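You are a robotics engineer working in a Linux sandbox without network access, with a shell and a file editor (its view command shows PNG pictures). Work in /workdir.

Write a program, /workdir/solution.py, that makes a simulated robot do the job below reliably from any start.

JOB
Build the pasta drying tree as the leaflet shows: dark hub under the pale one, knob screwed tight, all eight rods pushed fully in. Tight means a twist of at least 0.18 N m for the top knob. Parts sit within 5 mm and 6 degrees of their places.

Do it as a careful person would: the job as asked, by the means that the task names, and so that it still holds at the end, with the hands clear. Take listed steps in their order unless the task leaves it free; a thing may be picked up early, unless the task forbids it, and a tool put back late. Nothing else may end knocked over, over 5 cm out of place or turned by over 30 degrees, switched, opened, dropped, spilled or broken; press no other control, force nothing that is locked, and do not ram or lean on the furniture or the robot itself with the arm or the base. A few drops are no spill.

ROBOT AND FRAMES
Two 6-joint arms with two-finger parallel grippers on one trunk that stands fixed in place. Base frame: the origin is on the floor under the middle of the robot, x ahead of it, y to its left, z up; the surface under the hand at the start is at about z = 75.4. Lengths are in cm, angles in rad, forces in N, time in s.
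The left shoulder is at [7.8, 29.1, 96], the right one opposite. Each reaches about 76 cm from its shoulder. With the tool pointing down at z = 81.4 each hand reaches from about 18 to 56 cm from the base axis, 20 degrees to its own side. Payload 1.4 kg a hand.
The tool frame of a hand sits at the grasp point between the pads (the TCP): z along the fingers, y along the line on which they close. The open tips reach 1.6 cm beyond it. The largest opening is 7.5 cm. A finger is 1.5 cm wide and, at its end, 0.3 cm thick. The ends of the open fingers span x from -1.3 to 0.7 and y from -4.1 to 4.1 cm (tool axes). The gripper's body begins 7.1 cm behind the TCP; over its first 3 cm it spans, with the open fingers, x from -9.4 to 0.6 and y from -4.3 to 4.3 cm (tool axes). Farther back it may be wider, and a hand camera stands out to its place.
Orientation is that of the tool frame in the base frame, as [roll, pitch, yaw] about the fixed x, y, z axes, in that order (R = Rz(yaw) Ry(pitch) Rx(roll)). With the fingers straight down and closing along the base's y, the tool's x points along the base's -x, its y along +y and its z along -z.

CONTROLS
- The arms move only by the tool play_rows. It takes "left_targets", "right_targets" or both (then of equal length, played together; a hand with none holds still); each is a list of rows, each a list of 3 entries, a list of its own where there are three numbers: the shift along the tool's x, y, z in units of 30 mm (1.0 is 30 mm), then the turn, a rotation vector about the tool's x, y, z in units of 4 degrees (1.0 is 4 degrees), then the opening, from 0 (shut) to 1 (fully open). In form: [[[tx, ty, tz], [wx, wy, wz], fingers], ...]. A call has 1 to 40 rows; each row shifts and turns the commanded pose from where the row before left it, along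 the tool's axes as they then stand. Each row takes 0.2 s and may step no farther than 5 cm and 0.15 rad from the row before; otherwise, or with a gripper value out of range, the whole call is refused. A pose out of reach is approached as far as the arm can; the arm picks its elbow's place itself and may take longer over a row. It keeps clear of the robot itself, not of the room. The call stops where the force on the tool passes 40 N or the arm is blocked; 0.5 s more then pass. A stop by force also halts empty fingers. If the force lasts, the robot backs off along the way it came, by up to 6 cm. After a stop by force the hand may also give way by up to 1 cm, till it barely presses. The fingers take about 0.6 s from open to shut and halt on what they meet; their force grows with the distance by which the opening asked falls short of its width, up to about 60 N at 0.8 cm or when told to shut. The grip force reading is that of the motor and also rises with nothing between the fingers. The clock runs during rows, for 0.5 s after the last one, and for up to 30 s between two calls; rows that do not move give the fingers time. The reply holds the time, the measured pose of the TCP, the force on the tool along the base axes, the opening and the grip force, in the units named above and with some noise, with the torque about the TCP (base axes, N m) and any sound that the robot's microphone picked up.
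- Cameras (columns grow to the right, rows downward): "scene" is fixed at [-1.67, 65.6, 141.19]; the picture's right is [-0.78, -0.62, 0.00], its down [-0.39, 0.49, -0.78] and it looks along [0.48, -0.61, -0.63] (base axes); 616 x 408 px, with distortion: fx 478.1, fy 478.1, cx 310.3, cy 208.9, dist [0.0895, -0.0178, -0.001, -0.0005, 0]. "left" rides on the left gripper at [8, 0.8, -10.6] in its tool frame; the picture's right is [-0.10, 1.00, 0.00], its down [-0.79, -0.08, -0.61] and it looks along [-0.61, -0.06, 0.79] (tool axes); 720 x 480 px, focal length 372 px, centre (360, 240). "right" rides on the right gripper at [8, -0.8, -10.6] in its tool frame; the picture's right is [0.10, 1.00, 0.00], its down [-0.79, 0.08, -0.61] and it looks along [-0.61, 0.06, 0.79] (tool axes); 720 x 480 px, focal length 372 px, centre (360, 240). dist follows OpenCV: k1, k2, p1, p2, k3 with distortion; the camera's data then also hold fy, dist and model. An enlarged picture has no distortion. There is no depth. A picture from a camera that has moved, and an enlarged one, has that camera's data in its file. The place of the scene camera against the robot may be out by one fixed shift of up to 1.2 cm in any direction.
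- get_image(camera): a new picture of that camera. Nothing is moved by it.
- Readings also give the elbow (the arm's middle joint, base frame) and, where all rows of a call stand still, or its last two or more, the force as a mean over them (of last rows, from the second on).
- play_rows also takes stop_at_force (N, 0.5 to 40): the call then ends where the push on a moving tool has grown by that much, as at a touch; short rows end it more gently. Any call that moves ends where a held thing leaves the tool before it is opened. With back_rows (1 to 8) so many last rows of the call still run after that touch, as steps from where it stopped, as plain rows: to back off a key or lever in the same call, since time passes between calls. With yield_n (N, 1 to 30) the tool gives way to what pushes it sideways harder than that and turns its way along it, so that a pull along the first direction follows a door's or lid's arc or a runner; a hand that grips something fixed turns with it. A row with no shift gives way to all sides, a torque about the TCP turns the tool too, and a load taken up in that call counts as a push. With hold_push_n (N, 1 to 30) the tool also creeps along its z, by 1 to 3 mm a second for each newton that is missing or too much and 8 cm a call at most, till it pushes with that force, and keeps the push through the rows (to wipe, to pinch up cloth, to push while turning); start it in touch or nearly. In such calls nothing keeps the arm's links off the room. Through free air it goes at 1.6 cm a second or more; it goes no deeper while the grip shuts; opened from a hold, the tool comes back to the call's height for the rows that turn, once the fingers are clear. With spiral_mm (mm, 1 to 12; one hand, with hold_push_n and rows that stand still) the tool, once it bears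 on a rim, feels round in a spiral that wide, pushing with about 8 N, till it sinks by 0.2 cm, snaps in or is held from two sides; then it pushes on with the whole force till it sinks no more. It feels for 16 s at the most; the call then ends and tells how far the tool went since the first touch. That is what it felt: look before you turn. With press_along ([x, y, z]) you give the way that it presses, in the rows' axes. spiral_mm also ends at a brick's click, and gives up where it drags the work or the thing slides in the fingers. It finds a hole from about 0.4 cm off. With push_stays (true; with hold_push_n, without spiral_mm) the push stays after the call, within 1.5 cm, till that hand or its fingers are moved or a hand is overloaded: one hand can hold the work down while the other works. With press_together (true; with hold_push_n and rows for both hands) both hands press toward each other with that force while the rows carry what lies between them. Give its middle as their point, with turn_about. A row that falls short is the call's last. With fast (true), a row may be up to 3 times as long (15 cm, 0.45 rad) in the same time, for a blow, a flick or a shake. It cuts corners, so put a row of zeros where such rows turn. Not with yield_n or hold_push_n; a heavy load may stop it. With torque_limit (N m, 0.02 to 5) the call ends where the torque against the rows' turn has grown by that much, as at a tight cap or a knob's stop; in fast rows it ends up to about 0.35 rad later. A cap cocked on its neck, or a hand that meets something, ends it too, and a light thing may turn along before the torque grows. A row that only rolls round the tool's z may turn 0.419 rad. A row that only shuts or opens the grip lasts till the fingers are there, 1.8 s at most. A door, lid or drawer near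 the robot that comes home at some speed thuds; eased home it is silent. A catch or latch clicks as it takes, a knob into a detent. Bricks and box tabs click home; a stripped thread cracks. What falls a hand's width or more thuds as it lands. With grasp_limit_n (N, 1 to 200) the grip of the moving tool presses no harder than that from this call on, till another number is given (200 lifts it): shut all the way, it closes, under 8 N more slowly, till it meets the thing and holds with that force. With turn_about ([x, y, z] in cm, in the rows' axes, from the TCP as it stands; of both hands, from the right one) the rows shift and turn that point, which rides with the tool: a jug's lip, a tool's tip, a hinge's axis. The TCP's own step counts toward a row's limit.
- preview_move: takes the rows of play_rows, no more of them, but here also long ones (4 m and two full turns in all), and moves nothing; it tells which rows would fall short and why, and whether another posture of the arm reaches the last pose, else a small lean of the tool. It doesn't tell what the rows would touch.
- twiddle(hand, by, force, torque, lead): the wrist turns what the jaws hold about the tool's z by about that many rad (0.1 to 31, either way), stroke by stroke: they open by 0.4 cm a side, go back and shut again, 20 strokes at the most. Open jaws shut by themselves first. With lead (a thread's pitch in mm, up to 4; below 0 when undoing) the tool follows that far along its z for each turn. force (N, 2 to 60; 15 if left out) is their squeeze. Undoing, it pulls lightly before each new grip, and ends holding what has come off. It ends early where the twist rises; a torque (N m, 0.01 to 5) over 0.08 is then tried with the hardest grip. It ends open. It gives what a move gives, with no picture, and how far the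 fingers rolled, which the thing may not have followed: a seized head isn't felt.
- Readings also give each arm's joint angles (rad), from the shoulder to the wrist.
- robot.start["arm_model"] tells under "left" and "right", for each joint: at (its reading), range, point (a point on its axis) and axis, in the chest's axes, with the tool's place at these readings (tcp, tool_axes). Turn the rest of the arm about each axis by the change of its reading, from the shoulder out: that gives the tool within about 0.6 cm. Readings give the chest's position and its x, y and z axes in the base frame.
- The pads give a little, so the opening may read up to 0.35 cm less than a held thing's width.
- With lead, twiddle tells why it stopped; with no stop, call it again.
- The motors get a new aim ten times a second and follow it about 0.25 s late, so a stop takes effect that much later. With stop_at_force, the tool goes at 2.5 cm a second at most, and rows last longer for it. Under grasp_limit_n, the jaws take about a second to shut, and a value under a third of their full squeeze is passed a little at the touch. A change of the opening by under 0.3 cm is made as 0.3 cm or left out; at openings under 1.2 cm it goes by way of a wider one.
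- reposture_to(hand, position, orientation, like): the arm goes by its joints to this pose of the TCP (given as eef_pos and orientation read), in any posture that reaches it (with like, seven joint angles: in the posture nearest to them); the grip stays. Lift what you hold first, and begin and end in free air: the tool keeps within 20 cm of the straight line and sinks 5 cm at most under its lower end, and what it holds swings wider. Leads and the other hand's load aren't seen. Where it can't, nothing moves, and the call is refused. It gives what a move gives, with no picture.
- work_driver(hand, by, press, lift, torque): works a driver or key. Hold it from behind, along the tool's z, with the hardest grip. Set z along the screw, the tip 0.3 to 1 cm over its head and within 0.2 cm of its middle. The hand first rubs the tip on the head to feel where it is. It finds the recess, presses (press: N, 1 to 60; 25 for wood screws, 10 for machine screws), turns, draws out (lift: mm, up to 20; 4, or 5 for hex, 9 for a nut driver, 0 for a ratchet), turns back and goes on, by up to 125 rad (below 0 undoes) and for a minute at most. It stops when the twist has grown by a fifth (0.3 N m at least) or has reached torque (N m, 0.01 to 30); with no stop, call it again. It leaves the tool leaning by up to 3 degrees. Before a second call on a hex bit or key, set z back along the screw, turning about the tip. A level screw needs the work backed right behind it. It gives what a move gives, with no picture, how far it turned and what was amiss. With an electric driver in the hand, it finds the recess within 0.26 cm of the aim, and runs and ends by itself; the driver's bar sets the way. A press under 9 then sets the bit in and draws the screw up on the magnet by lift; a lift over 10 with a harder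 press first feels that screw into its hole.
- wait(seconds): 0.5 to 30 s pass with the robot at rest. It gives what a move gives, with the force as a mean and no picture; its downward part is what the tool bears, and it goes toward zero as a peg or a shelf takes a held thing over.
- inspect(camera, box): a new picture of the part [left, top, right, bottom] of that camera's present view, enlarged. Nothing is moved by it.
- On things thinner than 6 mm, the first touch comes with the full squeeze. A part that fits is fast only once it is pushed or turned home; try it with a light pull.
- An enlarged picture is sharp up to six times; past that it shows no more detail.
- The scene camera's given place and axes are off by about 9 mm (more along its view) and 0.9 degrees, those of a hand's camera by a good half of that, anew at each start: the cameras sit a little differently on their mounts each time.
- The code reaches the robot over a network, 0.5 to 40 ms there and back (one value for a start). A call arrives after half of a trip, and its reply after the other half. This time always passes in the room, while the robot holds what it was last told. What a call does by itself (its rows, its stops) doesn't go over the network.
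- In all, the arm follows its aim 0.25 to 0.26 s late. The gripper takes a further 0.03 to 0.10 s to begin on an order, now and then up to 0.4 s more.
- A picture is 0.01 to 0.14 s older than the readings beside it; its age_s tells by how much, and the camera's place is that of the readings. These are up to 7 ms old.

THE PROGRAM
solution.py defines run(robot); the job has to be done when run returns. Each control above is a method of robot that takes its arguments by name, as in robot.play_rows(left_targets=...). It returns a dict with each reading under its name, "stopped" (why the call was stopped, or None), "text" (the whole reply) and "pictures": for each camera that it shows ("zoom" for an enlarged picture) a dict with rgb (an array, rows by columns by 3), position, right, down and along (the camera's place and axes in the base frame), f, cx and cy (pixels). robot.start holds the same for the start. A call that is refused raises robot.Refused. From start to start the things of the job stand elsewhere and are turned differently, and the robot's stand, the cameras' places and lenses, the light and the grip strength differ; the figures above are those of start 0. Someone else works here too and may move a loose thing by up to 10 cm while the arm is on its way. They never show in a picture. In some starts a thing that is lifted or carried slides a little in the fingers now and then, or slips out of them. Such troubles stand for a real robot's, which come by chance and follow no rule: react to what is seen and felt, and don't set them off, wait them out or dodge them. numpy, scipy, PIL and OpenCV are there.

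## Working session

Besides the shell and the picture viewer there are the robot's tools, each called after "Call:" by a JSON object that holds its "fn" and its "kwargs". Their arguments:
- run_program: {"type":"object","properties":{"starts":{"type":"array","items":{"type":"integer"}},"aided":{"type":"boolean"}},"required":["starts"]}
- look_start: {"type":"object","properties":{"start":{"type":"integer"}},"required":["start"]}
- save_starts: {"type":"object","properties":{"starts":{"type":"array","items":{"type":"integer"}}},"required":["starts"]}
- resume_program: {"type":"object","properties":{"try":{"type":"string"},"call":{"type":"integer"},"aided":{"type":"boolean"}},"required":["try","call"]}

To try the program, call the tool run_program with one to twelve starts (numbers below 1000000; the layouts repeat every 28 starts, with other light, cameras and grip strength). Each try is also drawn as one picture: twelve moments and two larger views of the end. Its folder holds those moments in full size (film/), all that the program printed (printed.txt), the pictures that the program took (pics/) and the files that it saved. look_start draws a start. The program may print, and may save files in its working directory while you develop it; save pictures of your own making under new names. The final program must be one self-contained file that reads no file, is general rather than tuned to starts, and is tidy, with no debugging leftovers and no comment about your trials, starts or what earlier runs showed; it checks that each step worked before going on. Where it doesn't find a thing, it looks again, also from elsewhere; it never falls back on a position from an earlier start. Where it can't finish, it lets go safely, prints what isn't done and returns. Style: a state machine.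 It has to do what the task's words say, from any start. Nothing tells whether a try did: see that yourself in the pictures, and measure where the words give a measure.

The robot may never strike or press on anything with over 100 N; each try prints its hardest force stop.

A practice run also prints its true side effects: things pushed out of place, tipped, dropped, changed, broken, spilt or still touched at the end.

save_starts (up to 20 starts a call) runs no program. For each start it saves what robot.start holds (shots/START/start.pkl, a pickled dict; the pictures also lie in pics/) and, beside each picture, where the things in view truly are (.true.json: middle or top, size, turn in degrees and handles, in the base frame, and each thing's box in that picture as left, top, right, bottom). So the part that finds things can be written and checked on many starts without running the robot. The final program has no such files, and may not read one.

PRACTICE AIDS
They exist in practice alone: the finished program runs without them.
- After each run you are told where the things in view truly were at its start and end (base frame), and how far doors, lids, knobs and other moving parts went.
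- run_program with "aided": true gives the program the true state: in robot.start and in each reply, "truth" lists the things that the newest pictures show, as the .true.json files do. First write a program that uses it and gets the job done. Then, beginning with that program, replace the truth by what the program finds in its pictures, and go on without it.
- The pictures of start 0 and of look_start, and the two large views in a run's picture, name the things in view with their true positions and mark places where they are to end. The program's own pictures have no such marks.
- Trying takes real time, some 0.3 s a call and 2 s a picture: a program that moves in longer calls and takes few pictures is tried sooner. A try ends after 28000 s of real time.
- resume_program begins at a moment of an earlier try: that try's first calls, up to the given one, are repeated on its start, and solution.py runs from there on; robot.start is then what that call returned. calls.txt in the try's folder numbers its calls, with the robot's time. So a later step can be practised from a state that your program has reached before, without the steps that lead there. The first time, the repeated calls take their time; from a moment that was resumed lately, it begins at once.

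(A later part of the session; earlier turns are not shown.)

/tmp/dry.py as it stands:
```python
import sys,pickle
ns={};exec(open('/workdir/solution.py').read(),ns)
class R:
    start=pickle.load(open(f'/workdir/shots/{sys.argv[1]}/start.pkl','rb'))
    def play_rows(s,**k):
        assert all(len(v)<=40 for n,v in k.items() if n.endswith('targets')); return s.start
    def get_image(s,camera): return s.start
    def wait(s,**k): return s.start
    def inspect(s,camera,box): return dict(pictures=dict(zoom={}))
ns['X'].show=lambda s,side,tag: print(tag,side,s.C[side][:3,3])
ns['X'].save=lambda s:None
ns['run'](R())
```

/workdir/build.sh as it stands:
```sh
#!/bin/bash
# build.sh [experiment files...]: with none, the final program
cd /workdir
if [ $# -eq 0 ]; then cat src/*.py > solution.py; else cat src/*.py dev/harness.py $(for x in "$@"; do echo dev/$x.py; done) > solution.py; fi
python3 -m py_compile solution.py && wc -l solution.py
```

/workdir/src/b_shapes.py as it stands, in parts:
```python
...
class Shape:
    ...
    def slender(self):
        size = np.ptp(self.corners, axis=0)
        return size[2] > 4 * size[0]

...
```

```bash
cd /workdir; cat src/e_plan.py src/f_arm.py
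```

```text
# ---------------------------------------------------------------- keeping clear

LEVERS = np.array([45.0, 45.0, 35.0, 24.0, 19.0, 12.0])


def placed(T, balls):
    return np.c_[apply(T, balls[:, :3]), balls[:, 3]]


class Room:
    """The bulk of some (shape, pose) pairs and of some balls."""

    def __init__(self, shapes, balls=()):
        blocks = [(inv(T @ place)[:3], size) for shape, T in shapes for place, size in shape.blocks]
        self.into, self.sizes = np.reshape([b[0] for b in blocks], (-1, 3, 4)), np.reshape([b[1] for b in blocks], (-1, 4))
        self.balls = np.reshape(balls, (-1, 4))

    def clearance(self, balls):
        P = np.abs(self.into[:, :, :3] @ balls[:, :3].T + self.into[:, :, 3:]) - self.sizes[:, :3, None]
        flat = np.hypot(np.maximum(P[:, 0], 0), np.maximum(P[:, 1], 0)) + np.minimum(P[:, :2].max(1), 0)
        flat -= self.sizes[:, 3:]
        apart = np.hypot(np.maximum(flat, 0), np.maximum(P[:, 2], 0)) + np.minimum(np.maximum(flat, P[:, 2]), 0)
        least = (apart - balls[:, 3]).min(initial=np.inf)
        if len(self.balls):
            a, b = balls[:, :3], self.balls[:, :3]
            apart = np.sqrt(np.abs(np.square(a).sum(1)[:, None] + np.square(b).sum(1) - 2 * a @ b.T))
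            least = min(least, (apart - balls[:, 3:] - self.balls[:, 3]).min())
        return least


def travel(a, b):
    return norm((a - b) * LEVERS)


def route(start, goal, rest, clearance, margin, rng):
    """Postures from start to goal between which the clearance keeps the margin, or None."""
    ends = [(q, clearance(q) - 0.15) for q in (start, goal)]

    def spare(q):
        if leeway(q) < min(0.03, leeway(start), leeway(goal)) - 0.001:
            return -1.0
        return clearance(q) - min([margin] + [c + 0.12 * travel(q, end) for end, c in ends])

    def passable(a, b):
        t, length = 0.0, travel(a, b)
        while t < length:
            room = spare(a + (b - a) * t / length)
            if room < 0:
                return False
            t += max(0.8, 0.6 * room)
        return True

    nodes, checked = [start, goal], {}
    for attempt in range(10):
        points = np.array(nodes)
        costs = travel(points[:, None], points) + 3.0
        while True:
            for (i, j), fine in checked.items():
                costs[i, j] = costs[j, i] = costs[i, j] if fine else np.inf
            distances, before = dijkstra(costs, indices=1, return_predecessors=True)
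            if np.isinf(distances[0]):
                break
            path = [0]
            while path[-1] != 1:
                path.append(before[path[-1]])
            for i, j in zip(path, path[1:]):
                if (i, j) not in checked:
                    checked[i, j] = passable(nodes[i], nodes[j])
                if not checked[i, j]:
                    break
            else:
                return [nodes[i] for i in path]
        for _ in range(24):
            q = rng.dirichlet((0.5, 0.5, 0.3)) @ (start, goal, rest) + rng.normal(size=6) * (4 + 1.5 * attempt) / LEVERS
            if spare(q) > 0.3:
                nodes.append(q)
    return None


# ---------------------------------------------------------------- driving the arms

FRICTION = np.array([0.17, 0.33, 0.25, 0.25, 0.27, 0.2]) * DEG
STIFFNESS = np.array([8000.0, 8000.0, 8000.0, 1000.0, 1000.0, 1000.0])
WIGGLE = (1.5, 1.5, -1.3, -1.3, 0.0)
TREMBLE = (*np.repeat([-2.7, 2.2, -1.8, 1.45, -1.15, 0.85, -0.6], 2), 0.0)


class Trouble(Exception):
    """A step did not work."""


def read_posture(reply, side):
    """The joint angles, sharpened by the finer reading of the tool's pose."""
    q = np.delete(reply[side + "_joint angles"], 2)
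    T = pose(Rotation.from_euler("xyz", reply[side + "_orientation"]).as_matrix(), reply[side + "_eef_pos"])
    trust = np.array([0.04, 0.04, 0.04, 0.8, 0.8, 0.8])
    J = jacobian(side, q) * trust[:, None]
    return q + np.linalg.solve(J.T @ J + np.eye(6), J.T @ (trust * offset(fk(side, q), T)))


class Arm(Hand):
    """One arm: what it was last told, how far friction makes its joints trail that, and what it holds."""

    def __init__(self, rig, side):
        super().__init__(rig.belief, side, read_posture(rig.reply, side))
        self.rig, self.aimed, self.opening, self.held = rig, self.q.copy(), 1.0, None
        self.bias = np.zeros(6)
        self.mount = true_mount(side, rig.reply["pictures"][side])
        self.rest = ik(side, pose(aim(0, 25), (27, -31 * SIDE[side], 101)))

    def reading(self, name):
        return np.array(self.rig.reply[f"{self.side}_{name}"])

    def balls(self, q, gap=None):
        hand = hand_balls(round(self.gap if gap is None else gap, 1))
        return np.vstack([placed(self.at(q), hand), arm_balls(self.side, q)])

    def bulk(self, q):
        load = [placed(self.at(q) @ self.held.local, self.held.shape.balls)] if self.held else []
        return np.vstack([self.balls(q)] + load)

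    def rows(self, commands):
        rows = []
        for q in commands:
            d = offset(fk(self.side, self.aimed), fk(self.side, q))
            rows.append([(d[:3] / 3).tolist(), (d[3:] / (4 * DEG)).tolist(), self.opening])
            self.aimed = q
        return rows

    def relax(self):
        """Commands the arm to be where it is."""
        T, self.aimed = fk(self.side, self.q), self.q.copy()
        self.rig.call("reposture_to", hand=self.side, position=T[:3, 3].tolist(), like=np.insert(self.q, 2, 0).tolist(),
                      orientation=Rotation.from_matrix(T[:3, :3]).as_euler("xyz").tolist())

    def play(self, commands, **options):
        self.rig.play({self: commands}, **options)

    def strain(self, q, force, point):
        """How far the soft joints have to be commanded beyond q to exert a force at a point (base frame)."""
        _, points, axes = chain(self.side, q)
        return cross(axes, point - apply(self.end_errors()[0], points)) @ force / STIFFNESS

    def command(self, q):
        """What holds the arm and its load at q."""
        if self.held is None:
            return q + self.bias
        return q + self.bias + self.strain(q, self.held.kind.weight * UP, apply(self.at(q) @ self.held.local, self.held.kind.middle))

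    def led(self, postures):
        """Commands that lead each moving joint by as much as it will trail."""
        lead, last, commands = np.clip(self.aimed - self.command(self.q), -FRICTION, FRICTION), self.q, []
        for q in postures:
            moves = np.abs(q - last) > 0.1 * DEG
            lead, last = np.where(moves, np.sign(q - last) * FRICTION, lead), np.where(moves, q, last)
            commands.append(self.command(last) + lead)
        return commands

    def shaken(self, command, pattern):
        """A tremble about a command that frees the joints from friction and hardly moves the TCP."""
        J = jacobian(self.side, command)[:3]
        swing = min((FRICTION * (1, *signs) for signs in itertools.product((1, -1), repeat=5)), key=lambda d: norm(J @ d))
        return [command + k * swing for k in pattern]

    def paced(self, corners):
        """Rows along straight lines between postures, slow at both ends."""
        rows = [corners[0]]
        for a, b in zip(corners, corners[1:]):
            t, length = 0.0, travel(a, b)
            while t < length:
                speed = np.abs(jacobian(self.side, rows[-1]) @ (b - a) / length)
                step = min(3.6 / norm(speed[:3]), 0.115 / (norm(speed[3:]) + 1e-9), 6.0)
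                t = min(length, t + min(step, 1.5 + 0.6 * t, 0.7 + 0.5 * (length - t)))
                rows.append(a + (b - a) * t / length)
        return rows[1:] or corners[-1:]

    def postures(self, poses):
        postures = [self.posture(T) for T in poses]
        if any(q is None for q in postures):
            raise Trouble(f"a place is out of the {self.side} arm's reach")
        return postures

    def slide(self, T, step=1.2):
        """Goes to T in a straight line."""
        self.play(self.led(self.postures(between(self.T, T, step))))

    def settle(self, T, point=(0, 0, 0), within=0.15):
        """Comes to rest at T, till that point of the tool's frame is so near its place."""
        for _ in range(3):
            *way, q = self.postures(between(self.T, T))
            self.play([self.command(p) for p in way] + self.shaken(self.command(q), TREMBLE))
            if norm(offset(self.T, T)[:3]) > 0.9:
                raise Trouble(f"something is in the {self.side} hand's way")
            self.bias = self.bias + 0.6 * (q - self.q)
            if norm(apply(self.T, point) - apply(T, point)) < within:
                break

    def go(self, goal, margin=2.0):
        """Goes to a posture by a way that keeps clear of everything."""
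        room = self.rig.room(self)
        corners = route(self.q, goal, self.rest, lambda q: room.clearance(self.bulk(q)), margin, self.rig.rng)
        if corners is None:
            raise Trouble(f"no clear way for the {self.side} arm")
        self.bias = self.bias * math.exp(-travel(self.q, goal) / 20)
        self.play(self.led(self.paced(corners)))

    def open_to(self, gap):
        self.opening = min(1.0, gap / OPENING)
        self.play([self.aimed])

    def shut(self, newtons=200):
        self.opening = 0.0
        self.play([self.aimed], grasp_limit_n=newtons)


class Rig:
    """The robot with its cameras, and the things that it knows of."""

    def __init__(self, robot):
        self.robot, self.reply, self.belief = robot, robot.start, Belief()
        self.rng = np.random.default_rng(1)
        self.arms = [Arm(self, side) for side in SIDE]
        self.left, self.right = self.arms
        self.tripod = Frame(self.belief, "scene camera")
        self.tripod.put(None, given_pose(robot.start["pictures"]["scene"]), 1.0, 0.7)
        self.surroundings = surroundings_shape()
        self.board = Frame(self.belief, "board", board_shape())
        self.base, self.post = Part(self.belief, "base", BASE), Part(self.belief, "post", POST)
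        self.hubs = [Part(self.belief, "dark hub", DARK_HUB), Part(self.belief, "pale hub", PALE_HUB)]
        self.knob = Part(self.belief, "knob", KNOB)
        self.rods = [Part(self.belief, f"rod {k + 1}", ROD) for k in range(8)]
        self.parts = [self.base, self.post, *self.hubs, self.knob, *self.rods]

    @property
    def things(self):
        return [t for t in (self.board, *self.parts) if t.known]

    def other(self, arm):
        return self.left if arm is self.right else self.right

    def call(self, control, **arguments):
        try:
            self.reply = getattr(self.robot, control)(**arguments)
        except self.robot.Refused as refusal:
            raise Trouble(f"the robot refused: {refusal}")
        for arm in self.arms:
            arm.turn_to(read_posture(self.reply, arm.side))
            arm.gap = float(arm.reading("finger_gap"))

    def play(self, commands, **options):
        """Plays each arm's list of commanded postures, one a row."""
        for i in range(0, max(map(len, commands.values())), 40):
            rows = {arm.side + "_targets": arm.rows(postures[i:i + 40]) for arm, postures in commands.items()}
            self.call("play_rows", **rows, **options)
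            why = self.reply["stopped"] or ("out of reach" in self.reply["text"] and "a place was out of reach")
            if why:
                for arm in commands:
                    arm.relax()
                raise Trouble(f"a move was cut short: {why}")

    def room(self, arm, but=(), alone=False, busy=()):
        """What the arm has to keep clear of: the other arm too, unless `alone`, and that at its `busy` postures."""
        other = self.other(arm)
        shapes = [(t.shape, t.T) for t in self.things if t is not arm.held and t not in but]
        balls = [] if alone else np.vstack([other.balls(other.q)] + [other.balls(q, OPENING) for q in busy])
        return Room(shapes + [(self.surroundings, self.board.T)], balls)

    def view(self, arm, picture=None, around=()):
        """A picture from an arm's camera or (None) the scene's, enlarged around some points if given."""
        name = arm.side if arm else "scene"
        frame, mount = (arm, arm.mount) if arm else (self.tripod, np.eye(4))
        if len(around):
            first = self.robot.start["pictures"][name]
            P, size = apply(inv(frame.T @ mount), around), np.array(first["rgb"].shape[1::-1])
            uv = ((first["cx"], first["cy"]) + first["f"] * P[:, :2] / np.maximum(P[:, 2:], 1)).clip(0, size)
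            half = size * np.clip(((np.ptp(uv, axis=0) + 30) / size).max(), 0.25, 1) / 2
            middle = ((uv.min(0) + uv.max(0)) / 2).clip(half, size - half)
            picture = self.robot.inspect(camera=name, box=[*map(float, middle - half), *map(float, middle + half)])
            picture = picture["pictures"]["zoom"]
        elif picture is None:
            picture = self.robot.get_image(camera=name)["pictures"][name]
        return View(picture, frame, mount, np.vstack([a.balls(a.q) for a in self.arms if a is not arm]))
```

```bash
cd /workdir; cat src/g_look.py src/h_grip.py src/i_fit.py
```

```text
# ---------------------------------------------------------------- finding things

BOARD_TONE, TONE_DOUBT = np.array([4.8, -0.17, 0.04]), np.array([0.3, 0.11, 0.035])
SEEN, MISSED = 0.6, 0.45
WHOLE_TABLE = (-24, 28, -50, 50)
LOOKOUTS = [(x, y, 0.0) for x in (-6, 16) for y in (-38, -22, -7, 7, 22, 38)]


def grid(x0, x1, y0, y1, step):
    return np.stack(np.meshgrid(np.arange(x0, x1, step), np.arange(y0, y1, step), indexing="ij"), -1).reshape(-1, 2)


class Scout(Rig):
    """Keeps the belief true by looking."""

    def rough_board(self, views):
        """The board's pose from where the pictures are blue."""
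        points, blue = level(grid(0, 128, -64, 64, 1.0), BOARD_Z), np.zeros(128 * 128, np.float32)
        for view in views:
            warmth = view.tones(points)[:, 1]
            blue += view.sees(points, []) * ((warmth < -0.06) - 0.5 * (warmth > 0.15) - 0.15)
        blue, best = blue.reshape(128, 128), (-np.inf, None)
        for yaw in np.arange(-90, 90, 3) * DEG:
            inside = (np.abs(grid(-42, 43, -42, 43, 1.0) @ rz(yaw)[:2, :2]) < (16, 38)).all(1)
            score = cv2.filter2D(blue, -1, inside.reshape(85, 85).astype(np.float32), borderType=cv2.BORDER_CONSTANT)
            best = max(best, (score.max(), pose(rz(yaw), points[score.argmax()])), key=lambda pair: pair[0])
        return best[1]

    def find_board(self, views):
        """Fits the board, with the rods on their racks and the post in its stand, and so checks the cameras."""
        self.board.put(None, self.rough_board(views), (2.5, 2.5, 0.4), (0.05, 0.05, 3))
        self.post.put(self.board, STAND, 0.05, 0.5)
        for rod, notch in zip(self.rods, NOTCHES):
            rod.put(self.board, notch, (0.02, 0.04, 0.3), 0.15 * rod.kind.turns)
        fitted = []
        for view in views + views:
            if view not in fitted:
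                fit = Fit(self.belief, view, self.things)
                fit.search(fit.things, count=5)
                if sum(fit.found.values()) > max(120, SEEN * sum(fit.sought.values())):
                    fit.commit()
                    fitted.append(view)
                else:
                    fit.undo()
        return fitted

    def examine(self, view, *targets):
        """Fits a picture; what it plainly does not show as believed is left out. Returns the targets seen."""
        fit = Fit(self.belief, view, self.things)
        fit.search(*[[t] for t in targets if t in fit.things] or [fit.things])
        shares = {t: fit.share(t) for t in fit.things if fit.sought.get(t, 0) >= 10}
        doubted = [t for t, share in shares.items() if share < MISSED]
        if doubted:
            fit.things, fit.others = [t for t in fit.things if t not in doubted], doubted
            fit.refine((2, 1.2, 1))
        if fit.gain is None or fit.cost > 150:
            fit.undo()
            return []
        fit.commit()
        return [t for t in targets if shares.get(t, 0) > SEEN]

    def likeness(self, view, part, points):
        """How much the picture has the part's colour at these points; the board serves as the measure."""
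        samples = apply(self.board.T, level(grid(-14, 15, -36, 37, 2.0), 0.05))
        samples = samples[view.sees(samples, self.things)]
        measure = np.median(view.tones(samples), axis=0) if len(samples) > 20 else BOARD_TONE
        return np.exp(-0.5 * np.square((view.tones(points) - measure - part.kind.colour) / TONE_DOUBT).sum(1))

    def ground(self, xy):
        """The height of what lies under these places, in the board's frame."""
        z = np.where((np.abs(xy) < (16, 38)).all(1), 0.0, -BOARD_THICK)
        return np.where(norm(xy - self.base.local[:2, 3]) < 8.8, 2.6, z) if self.base.known else z

    def candidates(self, view, part, area):
        """Poses on the board or the table at which the part would look much like the picture, best first."""
        xy, board, into, out = grid(*area, 0.4), self.board.T, inv(view.T), []
        ground = self.ground(xy)
        for height, rests in itertools.groupby(part.kind.rests, lambda R: np.ptp(part.shape.corners @ R[2]).round(1) / 2):
            rests, places = list(rests), level(xy, ground + height)
            like = self.likeness(view, part, apply(board, places + (0, 0, 0.5 * height * (height < 2))))
            if part is self.base:
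                like = np.mean([self.likeness(view, part, apply(board, places + R[0] * 5.5)) for R in upright(360, 45)], 0)
            keep = np.flatnonzero(like > 0.2)
            keep = keep[view.sees(apply(board, places[keep]), self.things)]
            tiles = np.floor(xy[keep] / 4) @ (1000, 1)
            for tile in np.unique(tiles):
                cells = keep[tiles == tile]
                uv = view.pixels(apply(into @ board, places[cells]))
                poses = [pose(R, places[cells[len(cells) // 2]] - R @ part.kind.middle) for R in rests]
                outlines = view.outline([(part.shape, board @ T) for T in poses], self.things, 6.0)
                for R, (_, at, normals) in zip(rests, outlines):
                    if len(at) > 9:
                        score = view.match(at, normals, uv - uv[len(cells) // 2]) / (len(at) + 10) + 0.15 * like[cells]
                        out.append((score.max(), pose(R, places[cells[score.argmax()]] - R @ part.kind.middle)))
        return [T for _, T in sorted(out, key=lambda pair: -pair[0])]

    def spot(self, view, part, area=WHOLE_TABLE, not_at=()):
        """Seeks a part whose place is not known in an area (x, x, y, y) of the board's frame."""
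        part.anchor, tried, best = None, [], (SEEN, None)
        others = self.things
        room = Room([(t.shape, t.T) for t in others])
        doubt = ((0.5, 0.5, 0.02), (0.05, 0.05, 10)) if part is self.base else (0.5, 12 * part.kind.turns)
        for T in self.candidates(view, part, area):
            place = apply(T, part.kind.middle)
            if len(tried) > 11 or sum(norm(place - p) < 2 for p in tried) > 5 or any(norm(place - p) < 2 for p in not_at):
                continue
            part.put(self.board, T, *doubt)
            if room.clearance(placed(part.T, part.shape.balls)[len(part.shape.balls) // 2:][:1]) < -0.6:
                continue
            tried.append(place)
            fit = Fit(self.belief, view, [part], others)
            fit.refine((4, 2.5, 1.5, 1))
            merit = fit.found.get(part, 0) / (fit.sought.get(part, 0) + 5) - 0.005 * fit.cost
            balls = placed(part.T, part.shape.balls)
            if merit > best[0] and room.clearance(balls) > -0.7 and self.likeness(view, part, balls[:, :3]).mean() > 0.15:
                best = (merit, part.local)
            fit.undo()
        part.anchor = None
        if best[1] is not None:
            part.put(self.board, best[1], *doubt)
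            self.examine(view, part)
        return part.known

    def look(self, arm, *targets, around=None):
        """Examines a picture that is enlarged around these points, or else around the targets."""
        if around is None:
            around = [corner for t in targets for corner in apply(t.T, 1.2 * t.shape.corners)]
        return self.examine(self.view(arm, around=around), *targets)

    def vantage(self, arm, points, distance, dip=50, but=(), busy=()):
        """A posture from which the arm's camera sees these points well, looking down by about `dip` degrees."""
        middle, room, now, options = points.mean(0), self.room(arm, busy=busy), arm.q, []
        ahead = math.atan2(*(middle - arm.foot[:3, 3])[1::-1]) / DEG
        ray = np.array([0.0, -math.sin(17 * DEG), math.cos(17 * DEG)])
        for turn, more, farther, roll in itertools.product(range(-75, 76, 15), range(-30, 31, 10), (0, 4, 9), (0, -35, 35)):
            R = rz((ahead + turn) * DEG) @ ry((dip + more + 90) * DEG) @ rz((90 + roll) * DEG) @ rx(-17 * DEG)
            T = pose(R, middle - R @ ray * (distance + farther)) @ inv(arm.mount)
            cost = (turn / 60) ** 2 + (more / 20) ** 2 + farther / 6 + abs(roll) / 60
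            if all(norm(T[:3, 3] - tried) > 7 for tried in but):
                options.append((cost, T))
        best, things, other = (np.inf, None), self.things, self.other(arm)
        for cost, T in sorted(options, key=lambda option: option[0]):
            q = arm.posture(T, 0.06) if cost < best[0] else None
            if q is not None and room.clearance(arm.bulk(q)) > 2.0:
                arm.q = q
                view = View(self.robot.start["pictures"][arm.side], arm, arm.mount, other.balls(other.q))
                toward = points + 0.1 * (view.T[:3, 3] - points)
                best = min(best, (cost + 8 * (1 - view.sees(toward, things).mean()), q), key=lambda pair: pair[0])
                arm.q = now
        if best[1] is None:
            raise Trouble(f"the {arm.side} camera has no place to look from")
        return best[1]



    def watch(self, points, distance, dip, but=()):
        """Brings the camera that is best placed for it to look at these points; returns its arm."""
        for arm in sorted(self.arms, key=lambda a: norm(points.mean(0) - a.foot[:3, 3])):
            try:
                self.make_way(arm, level(points, 8.0))
                arm.go(self.vantage(arm, points, distance, dip, but))
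                return arm
            except Trouble:
                continue
        raise Trouble("no camera has a place to look from")

    def make_way(self, arm, balls):
        """Sends the other arm to rest if it is idle and near these balls."""
        other = self.other(arm)
        if other.opening > 0 and travel(other.q, other.rest) > 3 and Room([], other.balls(other.q)).clearance(balls) < 5:
            other.go(other.rest)

    def confirm(self, part):
        """Finds a loose part anew from nearby, which also shows how it is turned."""
        x, y, _ = apply(part.local, part.kind.middle)
        middle = apply(part.T, COLLAR_TOP * UP if part is self.base else part.kind.middle)
        points = apply(part.T, part.shape.balls[:, :3]) if part.shape.slender else middle + box(-2, 2, -2, 2, -1, 1)
        arm = self.watch(points, 30 if part is self.post else 21, 60)
        self.look(arm)
        around = np.vstack([points, middle + box(-4, 4, -4, 4, -2, 2)])
        return self.spot(self.view(arm, around=around), part, (x - 3, x + 3, y - 3, y + 3))

    def seek(self, part):
        """Searches for a loose part, from the places nearest to where it was last."""
        last = apply(inv(self.board.T) @ part.T, part.kind.middle) if part.known else np.zeros(3)
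        part.anchor, wrong = None, []
        for place in [*self.arms, None, *sorted(LOOKOUTS, key=lambda p: norm(p - last))]:
            try:
                eye = self.watch(apply(self.board.T, place + box(-5, 5, -5, 5, 0, 1)), 30, 65) if type(place) is tuple else place
                view = self.view(eye)
                self.examine(view)
                if self.spot(view, part, not_at=wrong):
                    guess = apply(part.local, part.kind.middle)
                    if self.confirm(part):
                        return
                    wrong.append(guess)
            except Trouble:
                part.anchor = None
        raise Trouble(f"the {part.name} is nowhere to be seen")
# ---------------------------------------------------------------- choosing grips, taking and releasing

STANDOFF, JAW_ROOM, HOVER = 4.5, 1.9, 3.0


def cheapest(options, whole_cost):
    """The best (cost, result) of some (least cost, option) pairs; a whole cost is worked out only where it matters."""
    best = (np.inf, None)
    for least, option in sorted(options, key=lambda pair: pair[0]):
        if least >= best[0]:
            break
        best = min(best, whole_cost(least, option), key=lambda pair: pair[0])
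    return best


def cramp(q):
    return 0.08 / (leeway(q) + 0.02)


def jaw_gap(part):
    return min(OPENING, part.kind.width + JAW_ROOM)


def ease(arm, room, poses, gap):
    """What it costs the hand to be at these poses: infinite where it does not get there or touches something."""
    cost = 0.0
    for T in poses:
        q = arm.posture(T, 0.04)
        if q is None:
            return np.inf
        balls = arm.balls(q, gap)
        balls[:, 3] += np.minimum(0.05 * norm(balls[:, :3] - T[:3, 3]), 0.8)
        clear = room.clearance(balls)
        if clear < 0.05:
            return np.inf
        cost = max(cost, cramp(q) + 0.1 / (min(clear, 1.0) + 0.1))
    return cost


class Station:
    """A pose at which a part is taken or left, the way out of it, and what each grip costs there."""

    def __init__(self, rig, part, T, lift, resting=True):
        self.part, self.T, self.lift, self.resting = part, T, lift, resting
        self.room, self.known = rig.room(rig.left, but=[part], alone=True), {}

    def spins(self, arm, grip):
        """(least cost, spin) for the part's symmetries under which the arm reaches the grip."""
        key = arm, grip.tobytes()
            self.known[key] = []
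            for spin, tool in zip(self.part.kind.spins, self.T @ self.part.kind.spins @ grip):
                slant = 5 * tool[2, 1] ** 2 * self.resting
                q = arm.posture(tool, 0.04) if tool[2, 2] < 0.5 and slant < 1.5 else None
                if q is not None:
                    self.known[key].append((slant + cramp(q), (spin, slant)))

    def least(self, arm, grip):
        return min((cost for cost, _ in self.spins(arm, grip)), default=np.inf)

    def best(self, arm, grip):
        def whole_cost(_, option):
            spin, slant = option
            tool = self.T @ spin @ grip
            poses = [tool, moved(tool, self.lift), tool @ shift(z=-STANDOFF)]
            return slant + ease(arm, self.room, poses, jaw_gap(self.part)), spin
        key = grip.tobytes(), arm
            self.known[key] = cheapest(self.spins(arm, grip), whole_cost)


def link(holds, *stations):
    """The best (cost, (arm, grip)) of some (cost, arm, grip) holds that serves at all these stations."""
    def total(cost, arm, grip, price):
        for station in stations:
            cost += price(station, arm, grip) if cost < np.inf else 0.0
        return cost

    options = [(total(*hold, Station.least), hold) for hold in holds]
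    return cheapest(options, lambda _, hold: (total(*hold, lambda s, a, g: s.best(a, g)[0]), hold[1:]))


class Handler(Scout):
    """Takes parts and lets them go."""

    def holds(self, part):
        return [(cost, arm, grip) for arm in self.arms for cost, grip in part.kind.grips]

    def source(self, part):
        return Station(self, part, part.T, UP * (6.0 if part is self.post else 2.0))

    def target(self, part):
        seat = part.host.T @ part.seat
        return Station(self, part, seat, seat[:3, 2] * (part.depth + HOVER), resting=False)

    def stopovers(self, part):
        """Free places on the board at which the part could lie, in no order."""
        room = Room([(t.shape, t.T) for t in self.things if t is not part])
        for _ in range(1500):
            R = part.kind.rests[self.rng.integers(len(part.kind.rests))]
            place = (*self.rng.uniform((-12, -33), (12, 33)), np.ptp(part.shape.corners @ R[2]) / 2)
            local = pose(R, place - R @ part.kind.middle)
            balls = placed(local, part.shape.balls)
            wide = placed(self.board.T, level(level(balls[:, :2], 2.6), 2.5))
            if (np.abs(balls[:, :2]) < (14, 36)).all() and room.clearance(wide) > 0:
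                yield Station(self, part, self.board.T @ local, 2.0 * UP)

    def detour(self, part, holds, source=None):
        """The best (cost, ((arm, grip), stopover)) for getting a part to its seat with one change of grip."""
        target, best = self.target(part), (np.inf, None)
        sources = [source] if source else []
        first = [hold for hold in holds if all(s.best(*hold[1:])[0] < np.inf for s in sources)]
        second = [hold for hold in self.holds(part) if target.best(*hold[1:])[0] < np.inf]
        for count, stopover in enumerate(self.stopovers(part)):
            if best[0] < 1.5 + count / 40:
                break
            cost, hold = link(first, stopover, *sources)
            if cost < best[0]:
                cost += link(second, stopover, target)[0]
                best = min(best, (cost, (hold, stopover)), key=lambda pair: pair[0])
        return best

    def bring(self, arm, T):
        """Moves a hand to a pose, with the other arm out of the way."""
        q = arm.postures([T])[0]
        self.make_way(arm, arm.bulk(q))
        arm.go(q)

    def grip_holds(self, arm, part):
        return abs(arm.gap - part.kind.width + 0.1) < 0.35

    def take(self, arm, part, grip):
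        """Grips the part where the camera shows it, and lifts it. Returns False if it is not there."""
        arm.open_to(jaw_gap(part))
        self.bring(arm, part.T @ grip @ shift(z=-STANDOFF))
        part.loosen(0.3, 2 * part.kind.turns)
        if not self.look(arm, part, around=[]):
            return False
        arm.settle(part.T @ grip, within=0.3)
        arm.shut()
        if not self.grip_holds(arm, part):
            raise Trouble(f"the fingers missed the {part.name}")
        lift, arm.held = self.source(part).lift, part
        part.hand_over(arm, 0.15, 1.5)
        arm.slide(moved(arm.T, lift), 0.8)
        return True

    def check_grip(self, arm, *eyes, around=()):
        """Finds the held part anew, as it may have slid or turned between the fingers."""
        part = arm.held
        part.loosen((0.9, 0.03, 0.9), (0.5, 5.0, 0.5), along_parent=True)
        seen = [self.look(eye, part, around=around if eye is not arm else ()) for eye in eyes if self.grip_holds(arm, part)]
        if not any(seen):
            raise Trouble(f"the {part.name} is not seen in the hand")

    def release(self, arm, parent, cm, degrees):
        """Opens the hand and draws it back."""
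        part, arm.held = arm.held, None
        part.hand_over(parent, cm, degrees)
        arm.play([arm.command(arm.q)])
        arm.open_to(jaw_gap(part))
        arm.slide(arm.T @ shift(z=-STANDOFF))

    def lay_down(self, arm, stopover):
        part = arm.held
        part.rename_axes(inv(stopover.best(arm, inv(part.local))[1]))
        self.bring(arm, moved(stopover.T, stopover.lift) @ inv(part.local))
        self.check_grip(arm, arm)
        arm.settle(moved(stopover.T, 0.4 * UP) @ inv(part.local), within=0.3)
        arm.slide(moved(stopover.T, -0.25 * UP) @ inv(part.local), 0.3)
        self.release(arm, self.board, 0.3, 3)


# ---------------------------------------------------------------- fitting one part to another


def patch(T, half, heights):
    """Points round the z axis of T."""
    return apply(T, np.vstack([level(square(half), z) for z in heights]))


class Fitter(Handler):
    """Lines a held part up with its seat and pushes it home."""

    def tool_for(self, part, height):
        """The tool's pose that has the held part so far out of its seat."""
        return part.host.T @ part.seat @ shift(z=height) @ inv(part.local)

    def mouth(self, part):
        return part.host.T @ part.seat @ shift(*part.kind.tip) @ shift(z=part.depth)

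    def sway(self):
        """Allows for the play of the post in its socket and for a nudge of the base."""
        self.base.loosen((0.1, 0.1, 0), (0, 0, 0.5))
        if self.post.fitted:
            self.post.loosen(0.01, (0.5, 0.5, 0.7))

    def path_of(self, arm, part):
        seated = self.tool_for(part, 0.0)
        return arm.postures([seated, self.tool_for(part, part.depth / 2), seated @ shift(z=-STANDOFF)])

    def align(self, arm, part, helper):
        """Brings the part's tip just before the mouth of its seat, as both hands' cameras show the two."""
        self.sway()
        self.look(helper, part.host, around=[])
        self.check_grip(arm, helper, arm, around=patch(self.mouth(part), 2.5, (-3, 8)))
        for _ in range(3):
            goal = self.tool_for(part, part.depth + 0.6)
            arm.settle(goal, apply(part.local, part.kind.tip))
            self.look(helper, part, part.host, around=patch(self.mouth(part), 2.5, (-3, 4)))
            if part.doubt() < 0.12 and norm(offset(goal, self.tool_for(part, part.depth + 0.6))[:3]) < 0.25:
                return
            self.look(arm, part, around=[])
        raise Trouble(f"the {part.name} could not be lined up")

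    def push_home(self, arm, part, newtons, step=0.9):
        """Feeds the part along its seat's axis, with more force where it sticks. Returns how far out it stays."""
        force, axis = 0.0, (part.host.T @ part.seat)[:3, 2]
        for _ in range(40):
            height = part.error[2]
            q, = arm.postures([self.tool_for(part, max(height - step, -0.3))])
            arm.play(arm.shaken(arm.command(q) + arm.strain(q, -force * axis, part.tip), WIGGLE))
            if height - part.error[2] > 0.3:
                force = max(0.0, force - 1.5)
            elif force >= newtons:
                break
            else:
                force += 1.5
        return part.error[2]
```

```bash
cd /workdir; cat dev/harness.py dev/xlib.py dev/x3.py dev/dry.py dev/p.sh dev/m.py; ls runs
```

```text
# ---- development harness (never part of the final program)
import pickle, time, os, sys, glob, traceback
np.set_printoptions(precision=2,suppress=True,linewidth=220)
def dg(d): return np.r_[d[:3],d[3:]/DEG]
LOG=[];CALLS=[0];T0=time.time()
def overlay(view,things):
    im=view.rgb.copy()
    for _,uv,n in view.outline([(t.shape,t.T) for t in things],things):
        if not len(uv): continue
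        w,wt=view.peaks(uv,n,3); ok=(wt*(abs(w)<1.5)).max(1)>0.4
        for (u,v),o in zip(uv,ok): cv2.circle(im,(int(u*16),int(v*16)),20,(0,255,0) if o else (255,0,0),-1,cv2.LINE_AA,4)
    return im
class Tap:
    def __init__(s,robot): s.robot=robot;s.start=robot.start;s.Refused=robot.Refused;s.truth={t['name']:t for t in robot.start.get('truth') or []}
    def __getattr__(s,name):
        f=getattr(s.robot,name)
        def g(**k):
            CALLS[0]+=1
            r=f(**k);s.last=r
            if r.get('truth'): s.all=r['truth'];s.truth.update({t['name']:t for t in r['truth']})
            return r
        return g
def extra(r): return ' | '.join(l for l in r['text'].split('\n') if l and not l.startswith(('left_','right_','chest','clock','left joints','right joints')))
_call=Rig.call
def call(self,control,**k):
    st=_call(self,control,**k);r=self.reply
    for a in self.arms:
        if a.side+'_targets' in k or k.get('hand')==a.side or control=='wait':
            n=len(k.get(a.side+'_targets',[]))
            print(f"  #{CALLS[0]} t{r['clock']:.1f} {a.side[0].upper()} {control[:4]} n{n} p{a.T[:3,3]} lag{(a.aimed-a.q)/DEG} F{a.reading('ft_force')} M{a.reading('torque')} g{a.gap} {float(a.reading('gripper_force')):.0f}",{x:y for x,y in k.items() if not x.endswith('targets') and control!='reposture_to'} or '',r['stopped'] or '',extra(r))
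    LOG.append(dict(call=CALLS[0],control=control,args=k,reply={x:y for x,y in r.items() if x!='pictures'},q=[a.q for a in self.arms],aimed=[a.aimed for a in self.arms],T=[a.T for a in self.arms]))
    return st
Rig.call=call
_examine=Scout.examine
def examine(self,view,*targets):
    before={t:inv(view.T)@t.T for t in targets};Tb=inv(self.board.T)@view.frame.T;x0=self.belief.x.copy()
    out=_examine(self,view,*targets)
    f=Fit(self.belief,view,self.things);x=self.belief.x.copy();f.refine((1,));self.belief.x=x
    name=getattr(view.frame,'side','scene')
    print(f"  #{CALLS[0]} look {name} f{view.f:.0f} hand{dg(offset(Tb,inv(self.board.T)@view.frame.T))}",' '.join(f"{t.name}:{f.found[t]:.0f}/{f.sought[t]}" for t in f.sought),'|',' '.join(f"{t.name}{'' if t in out else '(NO)'}{dg(offset(before[t],inv(view.T)@t.T))}" for t in targets))
    cv2.imwrite(f'v{CALLS[0]:04d}_{name}.jpg',overlay(view,self.things)[...,::-1],[1,80])
    LOG.append(dict(call=CALLS[0],control='look',side=name,q=[a.q for a in self.arms],T=inv(self.board.T)@view.frame.T,things={t.name:inv(self.board.T)@t.T for t in self.things},sought={t.name:n for t,n in f.sought.items()}))
    return out
Scout.examine=examine
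def snapshot(g,tag):
    """Remembers the state as of the latest call (which must be one that returns readings)."""
    g.call('wait',seconds=0.5)
    d=dict(x=g.belief.x,cov=g.belief.cov,start={k:v for k,v in g.robot.start.items() if k!='truth'},calls=CALLS[0],clock=g.reply['clock'])
    frames=[g.tripod,g.board,g.base,g.post,*g.hubs,g.knob,*g.rods];ids={id(f):i for i,f in enumerate(frames+g.arms)}
    def enc(v):
        if id(v) in ids: return ('@',ids[id(v)])
        if isinstance(v,(list,tuple,set)): return type(v)(enc(x) for x in v)
        if isinstance(v,dict): return {enc(k):enc(x) for k,x in v.items()}
        return v
    skip=('belief','shape','rig','robot','rests','reply','surroundings','arms','hubs','rods','parts','kind')
    d['state']=[{k:enc(v) for k,v in vars(f).items() if k not in skip and not callable(v)} for f in frames+g.arms+[g]]
    pickle.dump(d,open(f'snap_{tag}.pkl','wb'));print(f'SNAP {tag} call {CALLS[0]} clock {g.reply["clock"]}')
def restore(cls,robot,path):
    d=pickle.load(open(path,'rb'));now=robot.start;robot.start=d['start'];g=cls(robot);g.belief.x,g.belief.cov=d['x'],d['cov'];CALLS[0]=d['calls']
    frames=[g.tripod,g.board,g.base,g.post,*g.hubs,g.knob,*g.rods]+g.arms
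    def dec(v):
        if isinstance(v,tuple) and len(v)==2 and isinstance(v[0],str) and v[0]=='@': return frames[v[1]]
        if isinstance(v,(list,tuple,set)): return type(v)(dec(x) for x in v)
        if isinstance(v,dict): return {dec(k):dec(x) for k,x in v.items()}
        return v
    for f,st in zip(frames+[g],d['state']): vars(f).update({k:dec(v) for k,v in st.items()})
    print('restored; clock',d['clock'],now['clock']);g.call('wait',seconds=0.5);return g
def run(robot):
    try: experiment(Tap(robot))
    except Exception: traceback.print_exc(file=sys.stdout)
    finally:
        pickle.dump(LOG,open('log.pkl','wb'));print('.'*2400);print('wall %.0f cpu %.0f calls %d'%(time.time()-T0,time.process_time(),CALLS[0]))
def begin(robot,cls):
    g=cls(robot);V=[g.view(a,robot.start['pictures'][a.side if a else 'scene']) for a in (None,g.left,g.right)]
    ok=g.find_board(V);print('board',g.board.T[:3,3],len(ok))
    for a in g.arms: a.relax()
    g.base.put(g.board,shift(1),(.3,.3,.02),(.05,.05,3))
    for a in g.arms: a.go(a.rest)
    V=[g.view(a) for a in g.arms]
    for v in V: g.examine(v)
    for p in g.hubs+[g.knob]:
        any(g.spot(v,p) for v in (V if p is not g.knob else V[::-1]));print(p.name,p.known and p.local[:3,3])
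    g.post.assign(g.base,shift(z=1.2),3.5);g.hubs[0].assign(g.post,shift(z=22.9),7.0);g.hubs[1].assign(g.post,pose(rz(45*DEG),(0,0,25.7)),4.2);g.knob.assign(g.post,shift(z=28.7),1.4)
    return g
def fetch(g,p):
    for i in range(6):
        if not p.known: g.seek(p)
        src=g.source(p);t=time.process_time();c,hold=link(g.holds(p),src,g.target(p));stop=None
        if hold is None: c,(hold,stop)=g.detour(p,g.holds(p),src)
        a,grip=hold;print('plan',p.name,c,a.side,stop and stop.T,time.process_time()-t)
        if not g.take(a,p,src.best(a,grip)[1]@grip): g.seek(p);continue
        g.check_grip(a,a)
        c,spin=g.target(p).best(a,inv(p.local))
        if spin is None: g.lay_down(a,g.detour(p,[(0,a,inv(p.local))])[1][1]);continue
        p.rename_axes(inv(spin));return a
def present(g,a,p,dip):
    g.bring(a,g.tool_for(p,p.depth+HOVER));o=g.other(a)
    o.go(g.vantage(o,patch(g.mouth(p),1.5,(-1,2)),18,dip,busy=g.path_of(a,p)));g.align(a,p,o);print('aligned',dg(p.error),p.doubt())
def seat(g,p,dip):
    a=fetch(g,p);present(g,a,p,dip);h=g.push_home(a,p,4.5);print('pushed',dg(p.error));assert h<.3
    g.release(a,p.host,.05,1);p.put(p.host,p.seat,(.02,.02,.2),.7);p.fitted=True;g.sway();g.look(a,p,around=[]);g.look(g.other(a),p,around=patch(p.T,3,(-3,4)));print('seat',dg(p.error))
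def experiment(robot):
    g=begin(robot,Fitter);L,R=g.arms
    print(g.confirm(g.base),g.base.local)
    seat(g,g.post,35);snapshot(g,'post')
    for h in g.hubs: seat(g,h,0);snapshot(g,h.name[0])
    k=g.knob;print(k.known and g.confirm(k),k.known and k.local)
    a=fetch(g,k);present(g,a,k,0);snapshot(g,'abovek')
    print(g.push_home(a,k,3,.5));snapshot(g,'onk')
"""Dry run of solution.py with an ideal arm and no new pictures."""
import sys,pickle,json,glob,os
os.makedirs('/tmp/dry',exist_ok=True);os.chdir('/tmp/dry')
ns={};exec(compile(open('/workdir/solution.py').read(),'solution.py','exec'),ns);globals().update({k:ns[k] for k in 'np fk ik nudge DEG Rotation pose'.split()})
n=sys.argv[1]
class R:
    class Refused(Exception): pass
    def __init__(s):
        s.start=pickle.load(open(f'/workdir/shots/{n}/start.pkl','rb'));s.start['truth']=[t for f in glob.glob(f'/workdir/shots/{n}/pics/*.true.json') for t in json.load(open(f))['things']]
        s.r=dict(s.start,text='');s.T={k:fk(k,np.delete(s.r[k+'_joint angles'],2)) for k in ('left','right')}
    def out(s):
        for k,T in s.T.items(): s.r[k+'_eef_pos']=T[:3,3];s.r[k+'_orientation']=Rotation.from_matrix(T[:3,:3]).as_euler('xyz');s.r[k+'_joint angles']=np.insert(ik(k,T),2,0)
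        return dict(s.r)
    def play_rows(s,**k):
        for side in s.T:
            rows=k.get(side+'_targets',[]);assert len(rows)<=40
            for t,w,g in rows:
                d=np.r_[np.array(t)*3,np.array(w)*4*DEG];assert np.linalg.norm(d[:3])<=5 and np.linalg.norm(d[3:])<=.15,d
                s.T[side]=nudge(s.T[side],d);s.r[side+"_finger_gap"]=g*7.5 or s.r[side+"_finger_gap"]-2.0
            s.r['clock']+=len(rows)*.2+.25
        return s.out()
    def reposture_to(s,hand,position,orientation,like=None): s.T[hand]=pose(Rotation.from_euler('xyz',orientation).as_matrix(),position);return s.out()
    def wait(s,**k): return s.out()
    def get_image(s,camera): return s.start
    def inspect(s,camera,box): return dict(pictures=dict(zoom=s.start['pictures'][camera]))
ns['Scout'].examine=lambda s,v,*t:list(t)
ns['run'](R())
#!/bin/bash
# p.sh RUN from-call to-call [width]
f=$(ls -d /workdir/runs/$1* | head -1)/printed.txt
awk -v a=${2:-0} -v b=${3:-99999} '/^  #[0-9]+/{n=substr($1,2)+0} n>=a&&n<=b' $f | grep -v '^\.\.\.\.' | sed 's/ board:[0-9/]*//; s/ play n/ n/; s/\[ */[/g; s/ *\]/]/g; s/  */ /g' | if [ -z "$RODS" ]; then sed 's/ rod [0-9]:[0-9/]*//g'; else cat; fi | cut -c1-${4:-200}
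import sys,glob,cv2
sys.path.insert(0,'/workdir/dev')
from mont import mont
# m.py run first last [cols] [w]: montage of overlays
run=glob.glob(f'/workdir/runs/{sys.argv[1]}*')[0];a,b=int(sys.argv[2]),int(sys.argv[3])
fs=[f for f in sorted(glob.glob(run+'/v*.jpg')) if a<=int(f.split('/')[-1][1:5])<=b]
mont([cv2.imread(f)[...,::-1] for f in fs],'/tmp/a.jpg',cols=int(sys.argv[4]) if len(sys.argv)>4 else 4,w=int(sys.argv[5]) if len(sys.argv)>5 else 480,labels=[f.split('/')[-1][1:7] for f in fs])
002_start1
004_start0
005_start16
006_start18
007_start18
007_start19
007_start22
008_start1
008_start18
009_start18
010_start0
010_start18
011_start0
011_start18
```

View /workdir/start0/pics/000_scene.png

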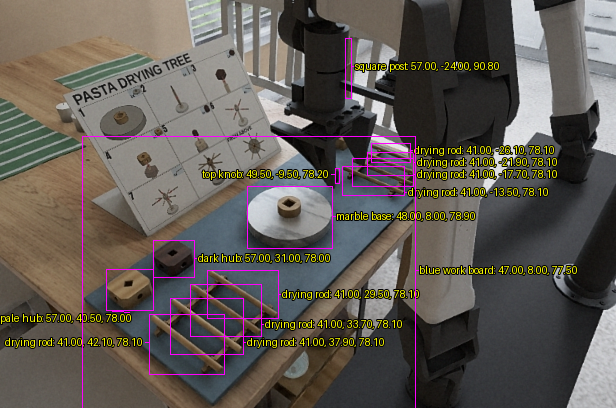

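```bash
cd /workdir; python3 - <<'E'
import re
p='src/b_shapes.py';s=open(p).read()
s=s.replace("size = np.ptp(self.corners, axis=0)\n        return size[2]","size = np.ptp(np.vstack([self.points, self.corners]), axis=0)\n        return size[2]")
open(p,'w').write(s)
E
./build.sh xlib x3 && timeout 500 python3 dev/dry.py 18 2>&1 | cut -c1-220 | tail -30
```

```text
1696 solution.py
board [41.24  3.09 76.66] 3
  #1 t0.0 L repo n0 p[ 29.69  15.87 102.93] lag[ 0.  0. -0.  0.  0.  0.] F[-0.4 -0.9 -0.7] M[0.   0.01 0.02] g7.5 0   
  #2 t0.0 R repo n0 p[ 24.92  -8.51 103.11] lag[ 0.  0.  0.  0.  0. -0.] F[-0.3 -0.6  0.2] M[0.   0.01 0.04] g7.5 0   
  #3 t2.7 L play n11 p[ 26.42  31.37 100.89] lag[-0. -0.  0. -0. -0. -0.] F[-0.4 -0.9 -0.7] M[0.   0.01 0.02] g7.5 0   
  #4 t5.6 R play n12 p[ 26.58 -30.39 100.91] lag[-0. -0.  0. -0. -0.  0.] F[-0.3 -0.6  0.2] M[0.   0.01 0.04] g7.5 0   
dark hub False
pale hub False
knob False
  #7 t9.1 L play n15 p[41.4   4.17 90.81] lag[ 0. -0.  0. -0. -0. -0.] F[-0.4 -0.9 -0.7] M[0.   0.01 0.02] g7.5 0   
Traceback (most recent call last):
  File "solution.py", line 1656, in run
    try: experiment(Tap(robot))
         ~~~~~~~~~~^^^^^^^^^^^^
  File "solution.py", line 1691, in experiment
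    print(g.confirm(g.base),g.base.local)
                            ^^^^^^^^^^^^
  File "solution.py", line 512, in local
    return nudge(self.anchor, self.belief.x[self.slot])
  File "solution.py", line 84, in nudge
    return T @ pose(rot(d[3:]), d[:3])
           ~~^~~~~~~~~~~~~~~~~~~~~~~~~
ValueError: matmul: Input operand 0 does not have enough dimensions (has 0, gufunc core with signature (n?,k),(k,m?)->(n?,m?) requires 1)
............................................................................................................................................................................................................................
wall 6 cpu 9 calls 9
```

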